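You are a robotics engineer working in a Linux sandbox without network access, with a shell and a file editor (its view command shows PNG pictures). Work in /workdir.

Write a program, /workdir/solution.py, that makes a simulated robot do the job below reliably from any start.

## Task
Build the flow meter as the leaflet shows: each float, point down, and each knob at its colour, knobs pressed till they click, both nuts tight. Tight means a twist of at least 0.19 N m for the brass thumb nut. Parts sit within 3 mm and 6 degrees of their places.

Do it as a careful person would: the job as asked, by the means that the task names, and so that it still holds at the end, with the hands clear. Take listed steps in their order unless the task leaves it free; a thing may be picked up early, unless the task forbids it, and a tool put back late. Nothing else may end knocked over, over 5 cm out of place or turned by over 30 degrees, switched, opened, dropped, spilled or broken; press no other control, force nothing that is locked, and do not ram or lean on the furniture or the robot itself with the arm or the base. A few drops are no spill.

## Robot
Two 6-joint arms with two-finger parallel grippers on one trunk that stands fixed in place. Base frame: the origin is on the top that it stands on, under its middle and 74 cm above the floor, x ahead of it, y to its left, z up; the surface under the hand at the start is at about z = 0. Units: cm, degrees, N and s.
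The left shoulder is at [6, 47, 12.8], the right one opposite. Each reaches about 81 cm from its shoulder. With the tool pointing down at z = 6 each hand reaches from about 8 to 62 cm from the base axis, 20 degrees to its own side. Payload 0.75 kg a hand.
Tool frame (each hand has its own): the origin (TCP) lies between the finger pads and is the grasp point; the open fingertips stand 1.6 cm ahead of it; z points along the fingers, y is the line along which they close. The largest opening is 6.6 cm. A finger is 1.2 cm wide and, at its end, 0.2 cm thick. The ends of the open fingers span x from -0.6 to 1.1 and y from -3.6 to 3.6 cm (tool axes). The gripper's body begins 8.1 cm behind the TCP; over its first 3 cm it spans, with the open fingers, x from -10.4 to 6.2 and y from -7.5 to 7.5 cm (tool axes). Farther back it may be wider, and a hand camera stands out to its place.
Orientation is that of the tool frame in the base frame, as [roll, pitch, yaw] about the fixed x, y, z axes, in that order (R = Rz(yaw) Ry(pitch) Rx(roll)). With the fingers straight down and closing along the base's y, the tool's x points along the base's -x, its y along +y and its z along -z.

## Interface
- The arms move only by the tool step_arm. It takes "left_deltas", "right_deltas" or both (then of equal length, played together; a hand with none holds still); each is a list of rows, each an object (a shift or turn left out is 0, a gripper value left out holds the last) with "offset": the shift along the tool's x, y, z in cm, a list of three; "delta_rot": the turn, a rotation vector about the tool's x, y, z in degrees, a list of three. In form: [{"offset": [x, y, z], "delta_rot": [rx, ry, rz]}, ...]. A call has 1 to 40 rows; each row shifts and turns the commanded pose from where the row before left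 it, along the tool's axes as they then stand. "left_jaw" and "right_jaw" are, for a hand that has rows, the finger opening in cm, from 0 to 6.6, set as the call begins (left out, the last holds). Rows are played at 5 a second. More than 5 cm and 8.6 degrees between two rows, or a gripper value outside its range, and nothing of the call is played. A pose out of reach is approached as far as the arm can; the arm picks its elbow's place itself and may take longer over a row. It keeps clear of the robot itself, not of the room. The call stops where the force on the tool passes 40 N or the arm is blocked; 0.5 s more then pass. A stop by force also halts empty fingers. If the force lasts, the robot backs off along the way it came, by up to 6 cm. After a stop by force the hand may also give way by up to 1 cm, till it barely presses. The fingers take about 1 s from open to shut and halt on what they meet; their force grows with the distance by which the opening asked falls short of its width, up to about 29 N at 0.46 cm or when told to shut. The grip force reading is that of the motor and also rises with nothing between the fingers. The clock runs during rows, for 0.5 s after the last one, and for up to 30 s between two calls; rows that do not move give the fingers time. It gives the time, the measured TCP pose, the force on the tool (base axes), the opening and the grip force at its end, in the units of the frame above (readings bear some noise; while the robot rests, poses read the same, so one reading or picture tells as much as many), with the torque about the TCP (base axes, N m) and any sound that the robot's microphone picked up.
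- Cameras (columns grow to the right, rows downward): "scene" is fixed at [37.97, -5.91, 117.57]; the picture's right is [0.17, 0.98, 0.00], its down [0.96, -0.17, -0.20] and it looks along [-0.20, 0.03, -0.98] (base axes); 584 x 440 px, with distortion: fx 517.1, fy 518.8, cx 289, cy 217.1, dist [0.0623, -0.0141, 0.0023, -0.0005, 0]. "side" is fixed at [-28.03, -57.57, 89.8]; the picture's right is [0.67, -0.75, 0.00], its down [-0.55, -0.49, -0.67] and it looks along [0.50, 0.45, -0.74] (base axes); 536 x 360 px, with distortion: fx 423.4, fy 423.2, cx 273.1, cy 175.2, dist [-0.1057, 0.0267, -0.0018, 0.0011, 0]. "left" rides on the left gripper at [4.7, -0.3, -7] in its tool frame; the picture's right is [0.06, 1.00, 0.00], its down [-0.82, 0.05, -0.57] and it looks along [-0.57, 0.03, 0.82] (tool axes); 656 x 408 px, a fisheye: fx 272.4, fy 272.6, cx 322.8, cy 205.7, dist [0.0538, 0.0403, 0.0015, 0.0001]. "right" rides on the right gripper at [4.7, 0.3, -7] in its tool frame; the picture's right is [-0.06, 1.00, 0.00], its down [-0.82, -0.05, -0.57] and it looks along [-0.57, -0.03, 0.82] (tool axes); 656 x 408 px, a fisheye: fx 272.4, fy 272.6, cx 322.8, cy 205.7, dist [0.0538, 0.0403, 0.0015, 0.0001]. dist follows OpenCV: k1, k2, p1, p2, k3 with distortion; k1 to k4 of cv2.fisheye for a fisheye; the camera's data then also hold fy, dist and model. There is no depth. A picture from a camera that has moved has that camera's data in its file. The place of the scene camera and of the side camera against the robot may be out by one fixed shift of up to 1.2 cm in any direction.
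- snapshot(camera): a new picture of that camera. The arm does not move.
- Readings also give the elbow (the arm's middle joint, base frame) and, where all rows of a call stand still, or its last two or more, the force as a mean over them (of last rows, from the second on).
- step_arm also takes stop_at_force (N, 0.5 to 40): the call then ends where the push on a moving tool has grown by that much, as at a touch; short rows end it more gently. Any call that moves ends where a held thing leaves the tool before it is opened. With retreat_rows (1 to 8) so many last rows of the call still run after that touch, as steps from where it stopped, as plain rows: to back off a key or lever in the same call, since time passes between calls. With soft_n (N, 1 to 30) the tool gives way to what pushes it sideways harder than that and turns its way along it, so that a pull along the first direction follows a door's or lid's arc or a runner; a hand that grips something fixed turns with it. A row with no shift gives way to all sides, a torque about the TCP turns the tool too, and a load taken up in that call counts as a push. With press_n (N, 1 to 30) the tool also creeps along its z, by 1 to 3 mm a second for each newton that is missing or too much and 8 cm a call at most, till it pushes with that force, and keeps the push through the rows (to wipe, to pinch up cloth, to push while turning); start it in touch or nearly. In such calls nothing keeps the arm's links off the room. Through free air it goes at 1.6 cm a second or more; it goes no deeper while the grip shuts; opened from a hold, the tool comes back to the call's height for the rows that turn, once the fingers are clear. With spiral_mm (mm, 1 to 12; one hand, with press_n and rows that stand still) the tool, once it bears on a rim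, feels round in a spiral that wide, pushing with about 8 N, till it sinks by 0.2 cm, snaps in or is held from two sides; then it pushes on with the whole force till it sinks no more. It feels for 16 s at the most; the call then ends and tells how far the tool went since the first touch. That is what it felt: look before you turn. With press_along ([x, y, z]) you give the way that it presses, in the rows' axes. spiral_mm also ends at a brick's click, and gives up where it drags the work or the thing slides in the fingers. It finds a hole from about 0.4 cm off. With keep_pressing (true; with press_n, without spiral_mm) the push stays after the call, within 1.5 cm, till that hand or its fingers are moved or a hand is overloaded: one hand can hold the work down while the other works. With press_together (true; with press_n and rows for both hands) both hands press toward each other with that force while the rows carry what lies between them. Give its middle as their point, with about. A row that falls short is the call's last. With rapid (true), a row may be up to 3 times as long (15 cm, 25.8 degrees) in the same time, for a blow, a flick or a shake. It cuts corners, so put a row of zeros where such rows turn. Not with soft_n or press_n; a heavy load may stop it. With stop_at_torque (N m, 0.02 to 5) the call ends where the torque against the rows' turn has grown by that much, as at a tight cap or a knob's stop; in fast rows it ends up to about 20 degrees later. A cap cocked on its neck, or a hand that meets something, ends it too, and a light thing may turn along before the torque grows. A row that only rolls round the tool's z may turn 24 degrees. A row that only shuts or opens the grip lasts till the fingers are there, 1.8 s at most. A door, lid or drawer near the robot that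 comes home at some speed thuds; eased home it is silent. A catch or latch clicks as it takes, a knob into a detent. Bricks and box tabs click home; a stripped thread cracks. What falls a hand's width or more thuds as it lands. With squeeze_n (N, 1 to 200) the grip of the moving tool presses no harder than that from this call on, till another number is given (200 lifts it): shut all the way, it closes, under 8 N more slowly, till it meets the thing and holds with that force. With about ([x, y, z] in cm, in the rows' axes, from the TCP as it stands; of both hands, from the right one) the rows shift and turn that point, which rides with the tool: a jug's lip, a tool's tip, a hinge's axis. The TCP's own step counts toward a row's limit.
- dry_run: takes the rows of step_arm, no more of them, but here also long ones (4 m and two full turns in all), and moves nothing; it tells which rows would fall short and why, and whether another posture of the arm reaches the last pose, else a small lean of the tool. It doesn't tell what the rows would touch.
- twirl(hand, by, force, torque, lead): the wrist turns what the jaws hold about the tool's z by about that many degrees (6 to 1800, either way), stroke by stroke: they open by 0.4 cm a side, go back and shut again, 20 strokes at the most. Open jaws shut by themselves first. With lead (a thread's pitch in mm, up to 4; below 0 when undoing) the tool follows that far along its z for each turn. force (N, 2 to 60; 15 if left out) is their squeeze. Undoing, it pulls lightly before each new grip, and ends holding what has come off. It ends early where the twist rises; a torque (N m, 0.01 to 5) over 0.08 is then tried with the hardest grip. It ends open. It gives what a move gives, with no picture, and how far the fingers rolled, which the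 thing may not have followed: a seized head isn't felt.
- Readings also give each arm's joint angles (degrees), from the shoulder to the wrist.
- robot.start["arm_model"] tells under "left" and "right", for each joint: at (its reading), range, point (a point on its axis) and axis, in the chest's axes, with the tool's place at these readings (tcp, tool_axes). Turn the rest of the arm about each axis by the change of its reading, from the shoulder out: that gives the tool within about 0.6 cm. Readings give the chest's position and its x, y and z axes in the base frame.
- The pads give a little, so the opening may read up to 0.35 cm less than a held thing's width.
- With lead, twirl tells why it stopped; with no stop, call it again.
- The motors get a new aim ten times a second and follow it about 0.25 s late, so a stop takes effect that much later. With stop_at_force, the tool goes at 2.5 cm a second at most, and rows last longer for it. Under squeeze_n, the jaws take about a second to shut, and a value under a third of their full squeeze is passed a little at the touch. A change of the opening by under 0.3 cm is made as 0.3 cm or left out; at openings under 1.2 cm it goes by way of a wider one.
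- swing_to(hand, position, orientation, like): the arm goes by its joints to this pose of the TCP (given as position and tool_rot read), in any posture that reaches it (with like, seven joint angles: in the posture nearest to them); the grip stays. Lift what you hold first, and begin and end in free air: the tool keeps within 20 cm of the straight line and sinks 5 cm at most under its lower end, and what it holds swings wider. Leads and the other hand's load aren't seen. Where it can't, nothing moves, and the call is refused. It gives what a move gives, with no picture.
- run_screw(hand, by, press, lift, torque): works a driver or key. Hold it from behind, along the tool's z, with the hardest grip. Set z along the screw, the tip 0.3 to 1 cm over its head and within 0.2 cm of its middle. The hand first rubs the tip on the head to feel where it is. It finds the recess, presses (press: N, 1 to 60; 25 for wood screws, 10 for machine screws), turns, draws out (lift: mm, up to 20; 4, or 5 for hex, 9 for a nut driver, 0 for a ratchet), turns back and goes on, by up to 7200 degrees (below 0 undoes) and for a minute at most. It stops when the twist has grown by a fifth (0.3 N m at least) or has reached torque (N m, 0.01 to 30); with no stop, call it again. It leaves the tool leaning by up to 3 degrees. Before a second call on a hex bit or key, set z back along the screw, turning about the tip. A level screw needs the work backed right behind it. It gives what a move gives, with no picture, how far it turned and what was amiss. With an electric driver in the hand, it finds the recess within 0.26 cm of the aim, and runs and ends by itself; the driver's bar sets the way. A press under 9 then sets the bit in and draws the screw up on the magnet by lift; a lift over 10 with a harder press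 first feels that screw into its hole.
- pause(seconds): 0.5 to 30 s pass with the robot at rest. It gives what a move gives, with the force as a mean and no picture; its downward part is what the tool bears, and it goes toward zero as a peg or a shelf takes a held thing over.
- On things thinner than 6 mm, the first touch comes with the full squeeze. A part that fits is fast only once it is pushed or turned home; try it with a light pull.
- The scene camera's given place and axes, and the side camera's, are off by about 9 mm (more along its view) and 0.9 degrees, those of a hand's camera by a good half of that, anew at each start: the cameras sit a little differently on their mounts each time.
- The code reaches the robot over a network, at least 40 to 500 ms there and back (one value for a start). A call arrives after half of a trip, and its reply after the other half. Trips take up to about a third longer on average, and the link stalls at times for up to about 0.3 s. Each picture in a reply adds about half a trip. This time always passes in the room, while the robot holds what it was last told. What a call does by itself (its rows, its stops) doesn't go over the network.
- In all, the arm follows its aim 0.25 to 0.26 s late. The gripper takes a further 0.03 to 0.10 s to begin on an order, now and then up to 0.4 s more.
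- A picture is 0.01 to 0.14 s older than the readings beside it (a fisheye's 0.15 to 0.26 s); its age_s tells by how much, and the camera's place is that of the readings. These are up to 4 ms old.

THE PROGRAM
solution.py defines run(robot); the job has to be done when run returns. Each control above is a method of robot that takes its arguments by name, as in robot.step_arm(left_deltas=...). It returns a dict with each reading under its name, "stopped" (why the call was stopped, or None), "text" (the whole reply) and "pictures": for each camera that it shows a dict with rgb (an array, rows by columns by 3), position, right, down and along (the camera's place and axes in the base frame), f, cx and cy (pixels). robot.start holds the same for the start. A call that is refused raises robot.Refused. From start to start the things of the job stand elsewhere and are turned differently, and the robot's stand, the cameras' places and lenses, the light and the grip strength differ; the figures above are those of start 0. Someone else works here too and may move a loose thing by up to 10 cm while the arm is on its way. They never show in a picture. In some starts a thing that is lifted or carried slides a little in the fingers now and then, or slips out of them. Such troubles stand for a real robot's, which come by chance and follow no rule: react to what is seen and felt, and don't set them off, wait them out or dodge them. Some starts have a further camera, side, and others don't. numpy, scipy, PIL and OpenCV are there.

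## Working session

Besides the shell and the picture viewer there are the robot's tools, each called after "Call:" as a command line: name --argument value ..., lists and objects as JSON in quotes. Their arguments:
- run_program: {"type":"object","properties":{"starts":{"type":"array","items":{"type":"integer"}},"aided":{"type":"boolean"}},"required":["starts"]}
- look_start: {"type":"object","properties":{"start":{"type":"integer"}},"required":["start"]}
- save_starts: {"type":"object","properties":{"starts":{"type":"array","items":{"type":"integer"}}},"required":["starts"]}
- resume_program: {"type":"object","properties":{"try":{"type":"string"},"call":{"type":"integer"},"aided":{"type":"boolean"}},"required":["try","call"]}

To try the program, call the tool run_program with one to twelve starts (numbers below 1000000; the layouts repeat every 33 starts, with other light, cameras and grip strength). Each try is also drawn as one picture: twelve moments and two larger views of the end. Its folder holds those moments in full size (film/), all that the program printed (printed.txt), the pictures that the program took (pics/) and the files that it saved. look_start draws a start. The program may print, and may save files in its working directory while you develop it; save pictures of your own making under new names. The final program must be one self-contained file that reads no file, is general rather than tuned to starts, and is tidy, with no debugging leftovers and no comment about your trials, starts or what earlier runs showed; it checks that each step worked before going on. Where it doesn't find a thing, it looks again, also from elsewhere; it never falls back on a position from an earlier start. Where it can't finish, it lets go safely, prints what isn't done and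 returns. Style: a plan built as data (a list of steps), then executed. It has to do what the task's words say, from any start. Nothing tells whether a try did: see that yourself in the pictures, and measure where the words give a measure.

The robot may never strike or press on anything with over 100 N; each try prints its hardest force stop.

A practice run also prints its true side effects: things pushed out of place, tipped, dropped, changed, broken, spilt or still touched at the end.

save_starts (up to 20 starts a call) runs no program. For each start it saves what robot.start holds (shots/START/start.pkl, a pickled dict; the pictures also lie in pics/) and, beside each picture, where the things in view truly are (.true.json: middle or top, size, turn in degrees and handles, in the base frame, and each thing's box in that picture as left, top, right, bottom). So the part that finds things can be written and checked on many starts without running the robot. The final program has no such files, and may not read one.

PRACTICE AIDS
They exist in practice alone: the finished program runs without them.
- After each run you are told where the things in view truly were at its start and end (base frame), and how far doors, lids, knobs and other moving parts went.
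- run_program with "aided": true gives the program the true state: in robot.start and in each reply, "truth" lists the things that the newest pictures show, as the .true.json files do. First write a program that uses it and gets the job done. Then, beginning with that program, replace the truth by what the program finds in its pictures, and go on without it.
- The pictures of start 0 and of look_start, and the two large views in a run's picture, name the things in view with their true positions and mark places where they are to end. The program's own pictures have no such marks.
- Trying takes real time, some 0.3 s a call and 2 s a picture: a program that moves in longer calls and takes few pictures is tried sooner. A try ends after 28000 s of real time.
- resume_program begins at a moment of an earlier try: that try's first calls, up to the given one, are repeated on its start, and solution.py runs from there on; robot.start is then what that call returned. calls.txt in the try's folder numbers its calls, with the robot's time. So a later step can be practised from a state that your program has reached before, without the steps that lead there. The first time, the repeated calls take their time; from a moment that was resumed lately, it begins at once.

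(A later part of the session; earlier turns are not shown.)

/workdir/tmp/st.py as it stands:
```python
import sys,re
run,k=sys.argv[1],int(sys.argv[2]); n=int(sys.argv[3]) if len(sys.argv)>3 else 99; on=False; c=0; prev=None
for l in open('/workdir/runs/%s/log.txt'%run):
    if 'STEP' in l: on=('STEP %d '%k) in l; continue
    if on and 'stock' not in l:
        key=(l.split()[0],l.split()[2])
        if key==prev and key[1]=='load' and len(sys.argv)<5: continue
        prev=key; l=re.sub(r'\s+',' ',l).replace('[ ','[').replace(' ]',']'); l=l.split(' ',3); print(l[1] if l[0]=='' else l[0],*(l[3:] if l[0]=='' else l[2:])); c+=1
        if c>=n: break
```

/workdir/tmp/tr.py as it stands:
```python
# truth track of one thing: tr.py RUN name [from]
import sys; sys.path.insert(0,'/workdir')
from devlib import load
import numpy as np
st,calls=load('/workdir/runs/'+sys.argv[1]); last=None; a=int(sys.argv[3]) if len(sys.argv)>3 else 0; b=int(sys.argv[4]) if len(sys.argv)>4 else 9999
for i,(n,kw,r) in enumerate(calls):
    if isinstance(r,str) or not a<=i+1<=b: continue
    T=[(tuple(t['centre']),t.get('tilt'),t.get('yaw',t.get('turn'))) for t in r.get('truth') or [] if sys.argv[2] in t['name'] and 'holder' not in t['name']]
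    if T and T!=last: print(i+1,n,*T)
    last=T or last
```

```bash
cd /workdir && cat tmp/sl.py; python3 tmp/sl.py $(ls runs | grep ^024) 2>&1 | cut -c1-200
```

```text
# true slides in the fingers: for each hold, the truth's middle in the tool frame over time; and things that moved by themselves
from dv import *
import glob
for run in sys.argv[1:]:
    st,calls=load('runs/'+run)
    f=sorted(glob.glob('runs/%s/state_*.pkl'%run),key=lambda p:float(p.split('state_')[1][:-4]))[0]
    bench,k,n=load_state(f); m=bench.meter.pose[:3,3]; off=(m-np.array([round((m[0]-2)/5)*5+2,round(m[1]/5)*5,0]))*[1,1,0]
    hold={}; nh=0; prev=None
    for i,(n,kw,r) in enumerate(calls):
        if isinstance(r,str) or 'left_position' not in r: continue
        T=[t for t in r.get('truth') or [] if 'holder' not in t['name'] and 'base' not in t['name']]
        for a in bench.arms:
            a.read(r)
            if kw.get(a.side+'_jaw')==0 and a.opening>.12 and len(kw[a.side+'_deltas'])==1 and T:
                t=min(T,key=lambda t:norm((a.pose[:3,3]-t['centre']-off)*[1,1,.3]))
                if norm((a.pose[:3,3]-t['centre']-off)[:2])<3.5 and a.pose[2,3]<14.5: hold[a.side]=[t['name'],apply(inverse(a.pose),t['centre']+off),i+1,0]; nh+=1
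            elif kw.get(a.side+'_jaw',0)>0: hold.pop(a.side,None)
            if a.side in hold:
                nm,ref,i0,_=hold[a.side]; C=[apply(inverse(a.pose),t['centre']+off) for t in T if t['name']==nm]
                if C:
                    c=min(C,key=lambda c:norm(c-ref))
                    if norm(c-ref)>.45: print(run,'call',i+1,'grip at',i0,nm,'shift in tool',c-ref,'w',a.opening,n,len(kw.get(a.side+'_deltas',[])),'F',r[a.side+'_contact_force']); hold[a.side][1]=c
        if prev and T:
            for t in T:
                P=[p for p in prev if p['name']==t['name']]
                if len(P)==len([p for p in T if p['name']==t['name']]):
                    d=min(norm(np.subtract(p['centre'],t['centre'])) for p in P)
                    if d>.5 and all(norm((a.pose[:3,3]-t['centre'])[:2])>4 or a.pose[2,3]>t['centre'][2]+8 for a in bench.arms): print(run,'call',i+1,'MOVED',t['name'],round(d,1),t['centre'],t.get('tilt'))
        prev=T or prev
    print(run,'holds',nh)
024_start1 call 108 MOVED red valve knob 6.5 [6.5, 14.7, 0.9] 0
024_start1 call 109 MOVED red valve knob 1.4 [5.2, 15.2, 0.9] 0
024_start1 call 467 grip at 466 flow tube shift in tool [-0.17  0.04  0.6 ] w 1.88 step_arm 7 F [-0.2, 0.1, -3.4]
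024_start1 call 520 MOVED red float 8.4 [32.1, 14.6, 3.1] 0
024_start1 call 544 MOVED yellow float 8.1 [32.0, 10.1, 3.1] 1
024_start1 call 570 MOVED blue float 8.5 [31.9, 5.4, 3.1] 0
024_start1 call 701 MOVED outlet stopper 0.7 [32.0, 4.6, 12.4] 5
024_start1 holds 16
024_start10 call 408 MOVED red float 8.3 [26.9, 19.7, 3.1] 0
024_start10 call 435 MOVED yellow float 8.3 [27.0, 15.0, 3.1] 0
024_start10 call 462 MOVED blue float 8.2 [27.0, 10.4, 3.1] 0
024_start10 holds 17
024_start13 call 459 MOVED red float 8.5 [27.0, 9.7, 3.1] 0
024_start13 call 485 MOVED yellow float 8.3 [27.0, 5.0, 3.1] 0
024_start13 call 490 MOVED blue float 7.6 [28.3, 47.1, 0.6] 90
024_start13 call 589 MOVED blue float 8.2 [27.0, 0.5, 3.1] 0
024_start13 holds 16
024_start19 call 424 MOVED red float 8.4 [32.0, 14.6, 3.1] 0
024_start19 call 450 MOVED yellow float 8.3 [31.9, 10.0, 3.1] 0
024_start19 call 482 MOVED blue float 8.5 [31.9, 5.5, 3.1] 0
024_start19 call 584 grip at 564 outlet stopper shift in tool [ 0.07  0.28 -0.53] w 2.2 step_arm 3 F [-4.2, -3.5, 28.6]
024_start19 call 673 grip at 600 backing plate shift in tool [ 0.45  0.02 -0.07] w 0.3 step_arm 4 F [-5.6, -8.6, -0.7]
024_start19 call 816 grip at 815 outlet stopper shift in tool [0.33 0.12 4.45] w 0.3 step_arm 7 F [0.5, -1.3, -4.2]
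024_start19 call 819 grip at 815 outlet stopper shift in tool [ 1.08  0.16 10.21] w 0.3 step_arm 13 F [-4.1, 4.4, -4.4]
024_start19 call 820 grip at 815 outlet stopper shift in tool [ -0.77  -0.68 -11.37] w 0.3 step_arm 21 F [5.1, -5.2, 0.7]
024_start19 call 823 grip at 815 outlet stopper shift in tool [-0.21  0.2  -0.95] w 0.3 step_arm 3 F [2.3, -2.0, 0.9]
024_start19 call 824 grip at 815 outlet stopper shift in tool [-0.03 -0.48 -0.1 ] w 0.3 step_arm 1 F [-4.2, 5.0, -2.6]
024_start19 call 825 grip at 815 outlet stopper shift in tool [ 0.17 -0.32 -1.64] w 0.3 step_arm 7 F [0.4, -0.5, 5.2]
024_start19 call 826 grip at 815 outlet stopper shift in tool [-0.01  0.17  0.53] w 0.3 step_arm 1 F [0.8, -0.5, -3.6]
024_start19 call 827 grip at 815 outlet stopper shift in tool [0.15 0.55 0.56] w 0.3 step_arm 3 F [-0.3, -0.4, 1.7]
024_start19 call 830 grip at 815 outlet stopper shift in tool [-0.09 -0.01 -0.92] w 0.3 step_arm 4 F [0.6, -1.6, 5.7]
024_start19 call 833 grip at 815 outlet stopper shift in tool [-0.35  0.06  0.34] w 0.3 step_arm 2 F [0.0, -1.2, -2.7]
024_start19 call 834 grip at 815 outlet stopper shift in tool [ 0.05 -0.61  0.3 ] w 0.3 step_arm 2 F [-4.3, 4.4, -1.2]
024_start19 call 835 grip at 815 outlet stopper shift in tool [ 0.3  -0.29 -0.82] w 0.3 step_arm 5 F [2.1, -2.3, 9.4]
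024_start19 call 837 grip at 815 outlet stopper shift in tool [0.07 0.64 0.89] w 0.3 step_arm 3 F [0.3, -1.4, 1.3]
024_start19 call 838 grip at 815 outlet stopper shift in tool [-0.22  0.13 -0.37] w 0.3 step_arm 3 F [1.6, -2.2, 1.1]
024_start19 call 842 grip at 815 outlet stopper shift in tool [ 0.19 -0.09 -0.6 ] w 0.3 step_arm 4 F [2.6, -1.5, 9.9]
024_start19 call 845 grip at 815 outlet stopper shift in tool [-0.18  0.43  0.65] w 0.3 step_arm 2 F [-0.2, -0.5, -4.1]
024_start19 call 846 grip at 815 outlet stopper shift in tool [-0.09 -0.69  0.21] w 0.3 step_arm 2 F [-4.2, 4.2, -1.9]
024_start19 call 847 grip at 815 outlet stopper shift in tool [ 0.2  -0.47 -0.82] w 0.3 step_arm 5 F [1.4, -1.8, 10.8]
024_start19 call 848 grip at 815 outlet stopper shift in tool [-0.07  0.22  0.46] w 0.3 step_arm 1 F [0.4, -0.5, -2.8]
024_start19 call 849 grip at 815 outlet stopper shift in tool [0.17 0.81 0.25] w 0.3 step_arm 3 F [0.3, -0.8, 0.8]
024_start19 call 851 grip at 815 outlet stopper shift in tool [-0.04  0.   -0.65] w 0.3 step_arm 4 F [1.2, -1.6, 6.2]
024_start19 call 854 grip at 815 outlet stopper shift in tool [-0.26  0.01  0.58] w 0.3 step_arm 2 F [-0.1, -0.4, -3.7]
024_start19 call 855 grip at 815 outlet stopper shift in tool [ 0.01 -0.68  0.39] w 0.3 step_arm 2 F [-4.2, 4.2, -1.3]
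024_start19 call 856 grip at 815 outlet stopper shift in tool [ 0.29 -0.35 -0.98] w 0.3 step_arm 6 F [1.0, -0.8, 7.3]
024_start19 call 857 grip at 815 outlet stopper shift in tool [-0.2   0.37  0.38] w 0.3 step_arm 1 F [1.2, -0.6, -3.4]
024_start19 call 858 grip at 815 outlet stopper shift in tool [0.29 0.16 0.53] w 0.3 step_arm 3 F [1.5, -1.1, 0.7]
024_start19 call 861 grip at 815 outlet stopper shift in tool [-0.13 -0.05 -0.76] w 0.3 step_arm 4 F [0.5, 1.1, 4.1]
024_start19 call 864 grip at 815 outlet stopper shift in tool [-0.2   0.69  0.35] w 0.3 step_arm 2 F [-0.1, -2.0, -3.2]
024_start19 call 865 grip at 815 outlet stopper shift in tool [-0.12 -0.79  0.37] w 0.3 step_arm 2 F [-4.2, 4.1, -2.5]
024_start19 call 866 grip at 815 outlet stopper shift in tool [ 0.36 -0.36 -0.89] w 0.3 step_arm 5 F [2.4, -0.4, 10.9]
024_start19 call 867 grip at 815 outlet stopper shift in tool [-0.16  0.29  0.34] w 0.3 step_arm 1 F [0.3, -0.8, -3.3]
024_start19 call 868 grip at 815 outlet stopper shift in tool [0.04 0.91 0.28] w 0.3 step_arm 3 F [0.0, 0.3, 0.9]
024_start19 call 873 grip at 815 outlet stopper shift in tool [ 0.03 -0.16 -0.63] w 0.3 step_arm 3 F [1.4, -2.0, 5.1]
024_start19 call 876 grip at 815 outlet stopper shift in tool [-0.18  0.03  0.83] w 0.3 step_arm 2 F [0.0, -1.0, -2.8]
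024_start19 call 877 grip at 815 outlet stopper shift in tool [ 0.   -0.71  0.38] w 0.3 step_arm 2 F [-5.0, 4.5, -2.7]
024_start19 call 879 grip at 815 outlet stopper shift in tool [ 0.76  0.42 11.57] w 0.3 step_arm 15 F [-4.1, 5.4, -3.8]
024_start19 call 882 grip at 815 outlet stopper shift in tool [ -0.45  -0.07 -10.39] w 0.3 step_arm 19 F [4.5, -5.3, 1.1]
024_start19 call 885 grip at 815 outlet stopper shift in tool [-0.21  0.1  -0.72] w 0.3 step_arm 3 F [3.2, -3.0, 0.6]
024_start19 call 886 grip at 815 outlet stopper shift in tool [ 0.03 -0.4  -0.32] w 0.3 step_arm 1 F [-3.6, 4.9, -1.2]
024_start19 call 887 grip at 815 outlet stopper shift in tool [-0.02 -0.42 -1.32] w 0.3 step_arm 7 F [0.7, 0.0, 6.2]
024_start19 call 888 grip at 815 outlet stopper shift in tool [-0.13  0.26  0.34] w 0.3 step_arm 1 F [0.3, -0.9, -3.0]
024_start19 call 889 grip at 815 outlet stopper shift in tool [0.23 0.57 0.67] w 0.3 step_arm 3 F [0.5, -0.4, 1.8]
024_start19 call 892 grip at 815 outlet stopper shift in tool [-0.08  0.02 -0.46] w 0.3 step_arm 3 F [-0.4, -0.3, 0.4]
024_start19 call 893 grip at 815 outlet stopper shift in tool [ 0.1  -0.05 -0.55] w 0.3 step_arm 3 F [0.5, -0.5, 5.6]
024_start19 call 896 grip at 815 outlet stopper shift in tool [-0.27  0.19  0.44] w 0.3 step_arm 2 F [1.0, -0.2, -3.9]
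024_start19 call 897 grip at 815 outlet stopper shift in tool [ 0.11 -0.65  0.4 ] w 0.3 step_arm 2 F [-4.0, 5.0, -1.7]
024_start19 call 898 grip at 815 outlet stopper shift in tool [ 0.16 -0.33 -0.8 ] w 0.3 step_arm 5 F [0.4, -1.0, 7.7]
024_start19 call 900 grip at 815 outlet stopper shift in tool [-0.05  0.72  0.78] w 0.3 step_arm 3 F [-1.8, 1.1, 1.3]
024_start19 call 905 grip at 815 outlet stopper shift in tool [-0.01 -0.07 -0.82] w 0.3 step_arm 4 F [1.6, -1.9, 5.7]
024_start19 call 908 grip at 815 outlet stopper shift in tool [-0.17  0.38  0.8 ] w 0.3 step_arm 2 F [0.4, -0.5, -3.2]
024_start19 call 909 grip at 815 outlet stopper shift in tool [-0.03 -0.76  0.31] w 0.3 step_arm 2 F [-3.4, 4.9, -2.5]
024_start19 call 910 grip at 815 outlet stopper shift in tool [ 0.21 -0.26 -1.01] w 0.3 step_arm 6 F [0.5, 0.1, 6.2]
024_start19 call 911 grip at 815 outlet stopper shift in tool [-0.09  0.26  0.44] w 0.3 step_arm 1 F [0.6, -0.6, -3.6]
024_start19 call 912 grip at 815 outlet stopper shift in tool [0.15 0.62 0.51] w 0.3 step_arm 3 F [-0.1, -0.1, 2.0]
024_start19 call 915 grip at 815 outlet stopper shift in tool [-0.07  0.18 -0.47] w 0.3 step_arm 3 F [0.4, -0.8, 1.8]
024_start19 call 916 grip at 815 outlet stopper shift in tool [ 0.08 -0.1  -0.54] w 0.3 step_arm 3 F [-0.7, -0.6, 4.8]
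024_start19 call 945 grip at 944 outlet stopper shift in tool [0.03 0.02 4.59] w 0.3 step_arm 7 F [0.5, -0.7, -4.0]
024_start19 call 948 grip at 944 outlet stopper shift in tool [0.24 0.12 9.68] w 0.3 step_arm 12 F [-4.2, 5.8, -4.0]
024_start19 call 949 grip at 944 outlet stopper shift in tool [ 10.09  14.99 -13.71] w 0.3 step_arm 16 F [1.8, -1.2, 0.7]
024_start19 call 952 grip at 944 outlet stopper shift in tool [ 0.07 -0.06 -1.57] w 0.3 step_arm 5 F [0.0, -1.3, 0.7]
024_start19 call 955 grip at 944 outlet stopper shift in tool [ 0.03  0.18 -1.04] w 0.3 step_arm 3 F [1.1, -1.8, 1.2]
024_start19 call 1138 grip at 970 backing plate shift in tool [ 0.42  0.03 -0.16] w 0.3 step_arm 2 F [0.3, -0.7, -3.8]
024_start19 holds 18
024_start2 call 260 grip at 259 spacer sleeve shift in tool [0.21 0.   1.38] w 1.12 step_arm 7 F [0.3, -0.9, -3.4]
024_start2 call 439 MOVED red float 8.3 [32.0, 14.6, 3.1] 0
024_start2 call 469 MOVED yellow float 8.3 [32.0, 10.0, 3.1] 0
024_start2 call 500 MOVED blue float 8.4 [32.0, 5.5, 3.1] 0
024_start2 holds 17
024_start20 call 429 MOVED red float 8.6 [22.1, 9.6, 3.1] 0
024_start20 call 461 MOVED yellow float 8.4 [22.0, 5.1, 3.1] 0
024_start20 call 488 MOVED blue float 8.5 [22.0, 0.4, 3.1] 0
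024_start20 holds 16
024_start23 call 480 MOVED red float 8.1 [32.0, -5.5, 3.1] 0
024_start23 call 515 MOVED yellow float 8.3 [32.0, -9.9, 3.1] 0
024_start23 call 571 MOVED blue float 8.3 [31.9, -14.6, 3.1] 0
024_start23 call 679 grip at 678 backing plate shift in tool [-0.   -1.53  3.35] w 0.0 step_arm 7 F [0.4, -0.2, -3.3]
024_start23 call 679 MOVED backing plate 1.8 [39.2, -37.1, 6.6] 22
024_start23 call 680 grip at 678 backing plate shift in tool [ 0.06 -4.24  5.28] w 0.0 pause 0 F [0.5, -0.3, 0.5]
024_start23 call 680 MOVED backing plate 6.8 [43.4, -37.2, 1.3] 104
024_start23 holds 16
024_start24 call 429 MOVED red float 8.1 [32.0, 14.5, 3.1] 0
024_start24 call 457 MOVED yellow float 8.4 [31.9, 10.1, 3.1] 0
024_start24 call 491 MOVED blue float 8.5 [32.0, 5.3, 3.1] 0
024_start24 call 626 grip at 618 backing plate shift in tool [0.39 0.16 0.33] w 0.29 step_arm 1 F [-5.8, -9.4, -2.3]
024_start24 call 627 grip at 618 backing plate shift in tool [-0.35 -0.01 -0.28] w 0.29 step_arm 7 F [-0.2, -0.1, 1.0]
024_start24 holds 16
024_start29 call 144 grip at 140 yellow valve knob shift in tool [-0.46 -0.06 -0.03] w 1.86 step_arm 26 F [0.0, -0.6, 2.0]
024_start29 call 255 grip at 254 spacer sleeve shift in tool [ 0.43 -0.    1.08] w 1.1 step_arm 7 F [0.1, 0.5, -4.1]
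024_start29 call 402 MOVED red float 8.2 [32.1, 19.6, 3.1] 0
024_start29 call 427 MOVED yellow float 8.2 [31.9, 15.1, 3.1] 0
024_start29 call 444 grip at 440 blue float shift in tool [-0.54  0.03 -0.09] w 1.1 step_arm 27 F [-3.3, 5.5, -2.1]
024_start29 call 452 MOVED blue float 8.2 [31.9, 10.4, 3.1] 0
024_start29 call 546 grip at 529 outlet stopper shift in tool [-0.28  0.26 -0.5 ] w 2.15 step_arm 3 F [4.4, 1.3, 29.6]
024_start29 call 562 MOVED backing plate 4.5 [42.1, -15.9, 9.8] 1
024_start29 call 572 MOVED backing plate 0.6 [34.2, 15.2, 8.6] 4
024_start29 call 573 MOVED backing plate 0.5 [34.1, 14.9, 8.2] 2
024_start29 call 578 MOVED backing plate 0.5 [33.9, 14.4, 8.0] 1
024_start29 call 584 MOVED backing plate 0.6 [34.3, 15.0, 9.0] 2
024_start29 call 593 MOVED backing plate 12.1 [33.9, 15.0, 21.2] 2
024_start29 call 608 MOVED backing plate 0.9 [33.8, 14.9, 8.3] 2
024_start29 call 609 MOVED backing plate 0.5 [33.5, 14.5, 8.2] 2
024_start29 call 615 MOVED backing plate 0.6 [34.2, 15.1, 8.9] 2
024_start29 call 620 MOVED backing plate 0.5 [34.2, 15.2, 9.6] 2
024_start29 call 623 MOVED backing plate 1.0 [33.8, 15.1, 8.2] 2
024_start29 holds 14
024_start4 call 448 MOVED red float 8.4 [32.0, 4.6, 3.1] 0
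024_start4 call 453 MOVED yellow float 5.1 [19.6, 25.4, 1.1] 14
024_start4 call 454 MOVED yellow float 1.4 [18.3, 25.7, 0.6] 90
024_start4 call 578 MOVED yellow float 8.3 [31.9, 0.0, 3.1] 0
024_start4 call 610 MOVED blue float 8.1 [31.9, -4.6, 3.1] 0
024_start4 holds 17
024_start5 call 152 grip at 148 yellow valve knob shift in tool [ 0.3  -0.45  0.01] w 1.86 step_arm 22 F [-3.4, 6.1, -0.8]
024_start5 call 192 grip at 188 blue valve knob shift in tool [-0.14 -0.45  0.04] w 1.86 step_arm 17 F [-4.4, 6.6, -1.2]
024_start5 call 283 grip at 279 spacer sleeve shift in tool [-0.41 -0.28  0.05] w 1.19 step_arm 22 F [-4.9, -8.7, -5.6]
024_start5 call 325 grip at 313 flow tube shift in tool [ 0.47 -0.05  0.07] w 1.88 step_arm 3 F [0.9, -0.9, 2.0]
024_start5 call 356 grip at 352 flow tube shift in tool [ 0.54 -0.14  0.04] w 1.88 step_arm 24 F [5.5, -8.7, 0.9]
024_start5 call 388 grip at 383 flow tube shift in tool [ 0.4  -0.25  0.11] w 1.88 pause 0 F [6.4, -10.7, 1.0]
024_start5 call 435 grip at 431 red float shift in tool [0.51 0.04 0.13] w 1.13 step_arm 17 F [-0.1, -0.5, 2.6]
024_start5 call 443 MOVED red float 8.4 [32.0, 9.6, 3.1] 0
024_start5 call 474 MOVED yellow float 8.5 [32.0, 5.1, 3.1] 0
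024_start5 call 491 grip at 487 blue float shift in tool [ 0.75 -0.32  0.23] w 1.13 step_arm 23 F [-5.1, 9.8, -3.8]
024_start5 call 505 MOVED blue float 7.9 [31.9, 0.4, 3.1] 0
024_start5 call 558 grip at 554 outlet stopper shift in tool [-0.61 -0.38  0.07] w 2.15 step_arm 25 F [-5.6, -10.0, -2.6]
024_start5 call 590 grip at 586 outlet stopper shift in tool [-0.63  0.47 -0.04] w 2.12 step_arm 30 F [-5.4, -11.1, -3.8]
024_start5 call 631 grip at 618 backing plate shift in tool [-0.18 -0.47  0.01] w 0.29 step_arm 3 F [1.2, 2.8, -0.8]
024_start5 holds 16
024_start6 call 449 MOVED red float 8.4 [31.9, -0.4, 3.1] 0
024_start6 call 482 MOVED yellow float 8.2 [32.0, -4.9, 3.1] 0
024_start6 call 516 MOVED blue float 8.0 [32.0, -9.7, 3.1] 0
024_start6 call 709 grip at 634 backing plate shift in tool [ 0.39 -0.02 -0.3 ] w 0.3 step_arm 4 F [4.4, 8.2, 3.9]
024_start6 holds 16
```

```bash
cd /workdir && python3 tmp/st.py 024_start23 14 8 | cut -c1-200; python3 tmp/tr.py 024_start23 plate 640 | head -8; echo; python3 tmp/st.py 024_start2 17 40 | cut -c1-170; grep "stock nut" runs/024_start2/log.txt | cut -c1-100
```

```text
670 backing plate right cost 2.2 final True lean 0 2 at [37.5 -37.07 5.36] opening 1.8 
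673 rack 0.95/65 [-0.08 -0.01 -0. -0. 0. -0.33] 
673 backing plate 0.96/34 [-0.07 -0.03 0. -0.26 0. -0.45] 
677 rack 0.90/60 [-0.09 -0.02 0. -0. 0.01 -0.29] 
677 backing plate 0.86/30 [-0.09 -0.04 0.01 0.01 0.52 0.11] 
678 grip off [-0.06 0.08 0.04 0.26 0.34 0.41] width 0.3 force 32.3 
679 TROUBLE backing plate: the right arm stopped: stopped in row 7 (right hand): the held thing left the tool; the commanded pose is now the measured one 
749 TROUBLE backing plate: no backing plate is to be seen 
640 pause ((37.9, -37.0, 5.3), 0, -89.0)
679 step_arm ((39.2, -37.1, 6.6), 22, -90.0)
680 pause ((43.4, -37.2, 1.3), 104, -90.0)

917 nut left cost 12.4 final True lean 33 60 at [22.77 4.84 1.06] opening 3.3 
920 nut 0.33/28 [-0. 0.06 0.07 -1.55 -0.17 -0.05] 
920 TROUBLE nut: the nut is not where it was 
990 nut left cost 11.8 final True lean 39 52 at [22.76 4.87 1.04] opening 3.3 
993 nut 0.31/30 [0.01 0.15 0.07 -1.36 -0.57 -0.02] 
993 TROUBLE nut: the nut is not where it was 
1061 nut left cost 12.8 final True lean 43 52 at [22.79 4.85 1.05] opening 3.3 
1065 nut 0.35/32 [-0.02 -0.11 -0.17 -0.07 0.03 0.] 
1065 TROUBLE nut: the nut is not where it was 
1136 nut left cost 12.1 final True lean 34 60 at [22.75 4.85 1.11] opening 3.3 
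1139 nut 0.29/28 [-0. 0.11 0.08 0.8 -0.15 0.04] 
1139 TROUBLE nut: the nut is not where it was 
1206 TROUBLE nut: no nut is to be seen 
1277 nut right cost 20.1 final True lean 46 45 at [22.7 4.87 1.07] opening 2.8 
1281 nut 0.32/29 [0.01 0.02 -0.16 3.41 -0.11 0.07] 
1281 TROUBLE nut: the nut is not where it was 
1353 nut left cost 18.7 final False lean 11 15 at [22.67 4.72 0.95] opening 3.3 
1357 nut 0.33/30 [-0.01 0.16 -0.06 -1.1 0.27 0.06] 
1357 TROUBLE nut: the nut is not where it was 
1423 TROUBLE nut: no nut is to be seen 
1495 nut right cost 24.8 final True lean 55 38 at [22.74 4.88 1.08] opening 2.8 
1498 nut 0.29/25 [0. 0.13 -0.45 -0.43 -0.04 0.01] 
1498 TROUBLE nut: the nut is not where it was 
1502 END real 2414 
 106   236 stock nut loose [ 39.81 -30.38   0.72] tilt 0
 106   236 stock nut loose [ 29.15 -32.54   0.7 ] tilt 0
 793  1290 stock nut loose [ 29.19 -32.55   0.7 ] tilt 0
 793  1290 stock nut loose [22.77  4.84  1.06] tilt 93
 988  1630 stock nut loose [22.76  4.87  1.04] tilt 91
1059  1776 stock nut loose [22.79  4.85  1.05] tilt 96
1134  1929 stock nut loose [22.75  4.85  1.11] tilt 94
1206  2072 stock nut missing [22.75  4.85  1.11] tilt 94
1276  2210 stock nut loose [22.7   4.87  1.07] tilt 91
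1351  2365 stock nut loose [22.67  4.72  0.95] tilt 94
1423  2502 stock nut missing [22.67  4.72  0.95] tilt 94
1493  2641 stock nut loose [22.74  4.88  1.08] tilt 92
```

```bash
cd /workdir && python3 tmp/st.py 024_start2 16 24 | grep -v meter | cut -c1-170; cat tmp/w1.py; python3 tmp/w1.py 024_start2 920,1065,1281,1357 220,110,440,290 2 2
```

```text
686 nut right cost 3.8 final False lean 0 0 at [39.81 -30.38 0.72] opening 3.3 
689 nut 0.77/66 [0.08 0. -0.03 -0. -0. -0.] 
694 nut 0.68/57 [0.02 0.02 -0.03 -0.01 0.01 -0.] 
695 grip off [-0.01 0.04 0.02 -0.08 -0.01 -0.11] width 1.86 force 31.9 
698 load 0.70/58 [-0.03 0. 0.01 -0.01 -0.1 0.] w 1.86 
701 load 0.65/53 [0. 0. 0.01 -0. -0.52 -0.] w 1.86 
704 load 0.65/54 [0.01 -0. -0.01 -0.01 -0.75 0.] w 1.86 
707 down [0.12 -0.04 -0.04 -0.28 -0.14] F [-1.0, -4.3, 0.6] 1.86 
711 nut left cost 0.9 final True lean 0 0 at [18. -4. 0.7] opening 3.3 
715 nut 0.81/69 [0.12 0.13 -0.02 0.01 -0.01 0.] 
720 nut 0.79/67 [0.01 -0.03 -0.02 0. -0.03 0.] 
721 grip off [-0.01 -0.05 0.04 -0.09 0.06 -0.23] width 1.86 force 31.6 
724 load 0.70/58 [-0.02 0.02 0.04 -0. -1.12 0.] w 1.86 
725 TROUBLE nut: the left arm stopped: stopped in row 8 (left hand): the held thing left the tool; the commanded pose is now the measured one 
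794 nut right cost 3.9 final False lean 0 0 at [29.19 -32.55 0.7] opening 3.3 
797 nut 0.74/63 [0.05 0.03 -0.03 -0.01 0. 0.] 
803 nut 0.68/58 [0.04 0. -0.02 -0.01 0.03 0.] 
804 grip off [0.2 0.07 0.05 -0.09 -0.25 0.2] width 1.89 force 31.6 
807 load 0.69/57 [-0.02 0. 0.03 0.01 0.75 -0.] w 1.89 
810 load 0.67/55 [-0. -0. 0.01 0.01 0.48 0.] w 1.89 
813 load 0.67/55 [-0.01 0. 0.01 0.01 0.19 -0.] w 1.89 
816 down [0.07 -0.02 -0.09 -0.21 -0.1] F [0.2, 0.8, 5.9] 1.89 
820 nut left cost 0.9 final True lean 0 0 at [18. -4. 0.7] opening 3.3 
824 nut 0.81/69 [0.12 0.12 -0.02 0. 0. 0.] 
# show snapshots at given calls, cropped near fingers
from dv import *
run=sys.argv[1]; cs=[int(c) for c in sys.argv[2].split(',')]; box=[int(x) for x in sys.argv[3].split(',')] if len(sys.argv)>3 else [0,0,656,408]; sc=float(sys.argv[4]) if len(sys.argv)>4 else 1; cols=int(sys.argv[5]) if len(sys.argv)>5 else 3
st,calls=load('runs/'+run); ims=[]
for c in cs:
    while calls[c-1][0]!='snapshot': c+=1
    p=list(calls[c-1][2]['pictures'].values())[0]['rgb'][box[1]:box[3],box[0]:box[2],::-1]
    im=cv2.resize(p,None,fx=sc,fy=sc,interpolation=cv2.INTER_CUBIC); cv2.putText(im,str(c),(3,14),0,.5,(0,255,255)); ims.append(im)
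while len(ims)%cols: ims.append(0*ims[0])
cv2.imwrite('tmp/o.png',np.vstack([np.hstack(ims[i:i+cols]) for i in range(0,len(ims),cols)]))
```

```bash
cd /workdir && python3 tmp/w1.py 024_start2 920,1065,1281,1357,993,1498 250,70,400,220 2.5 3
```

```text
(no output)
```

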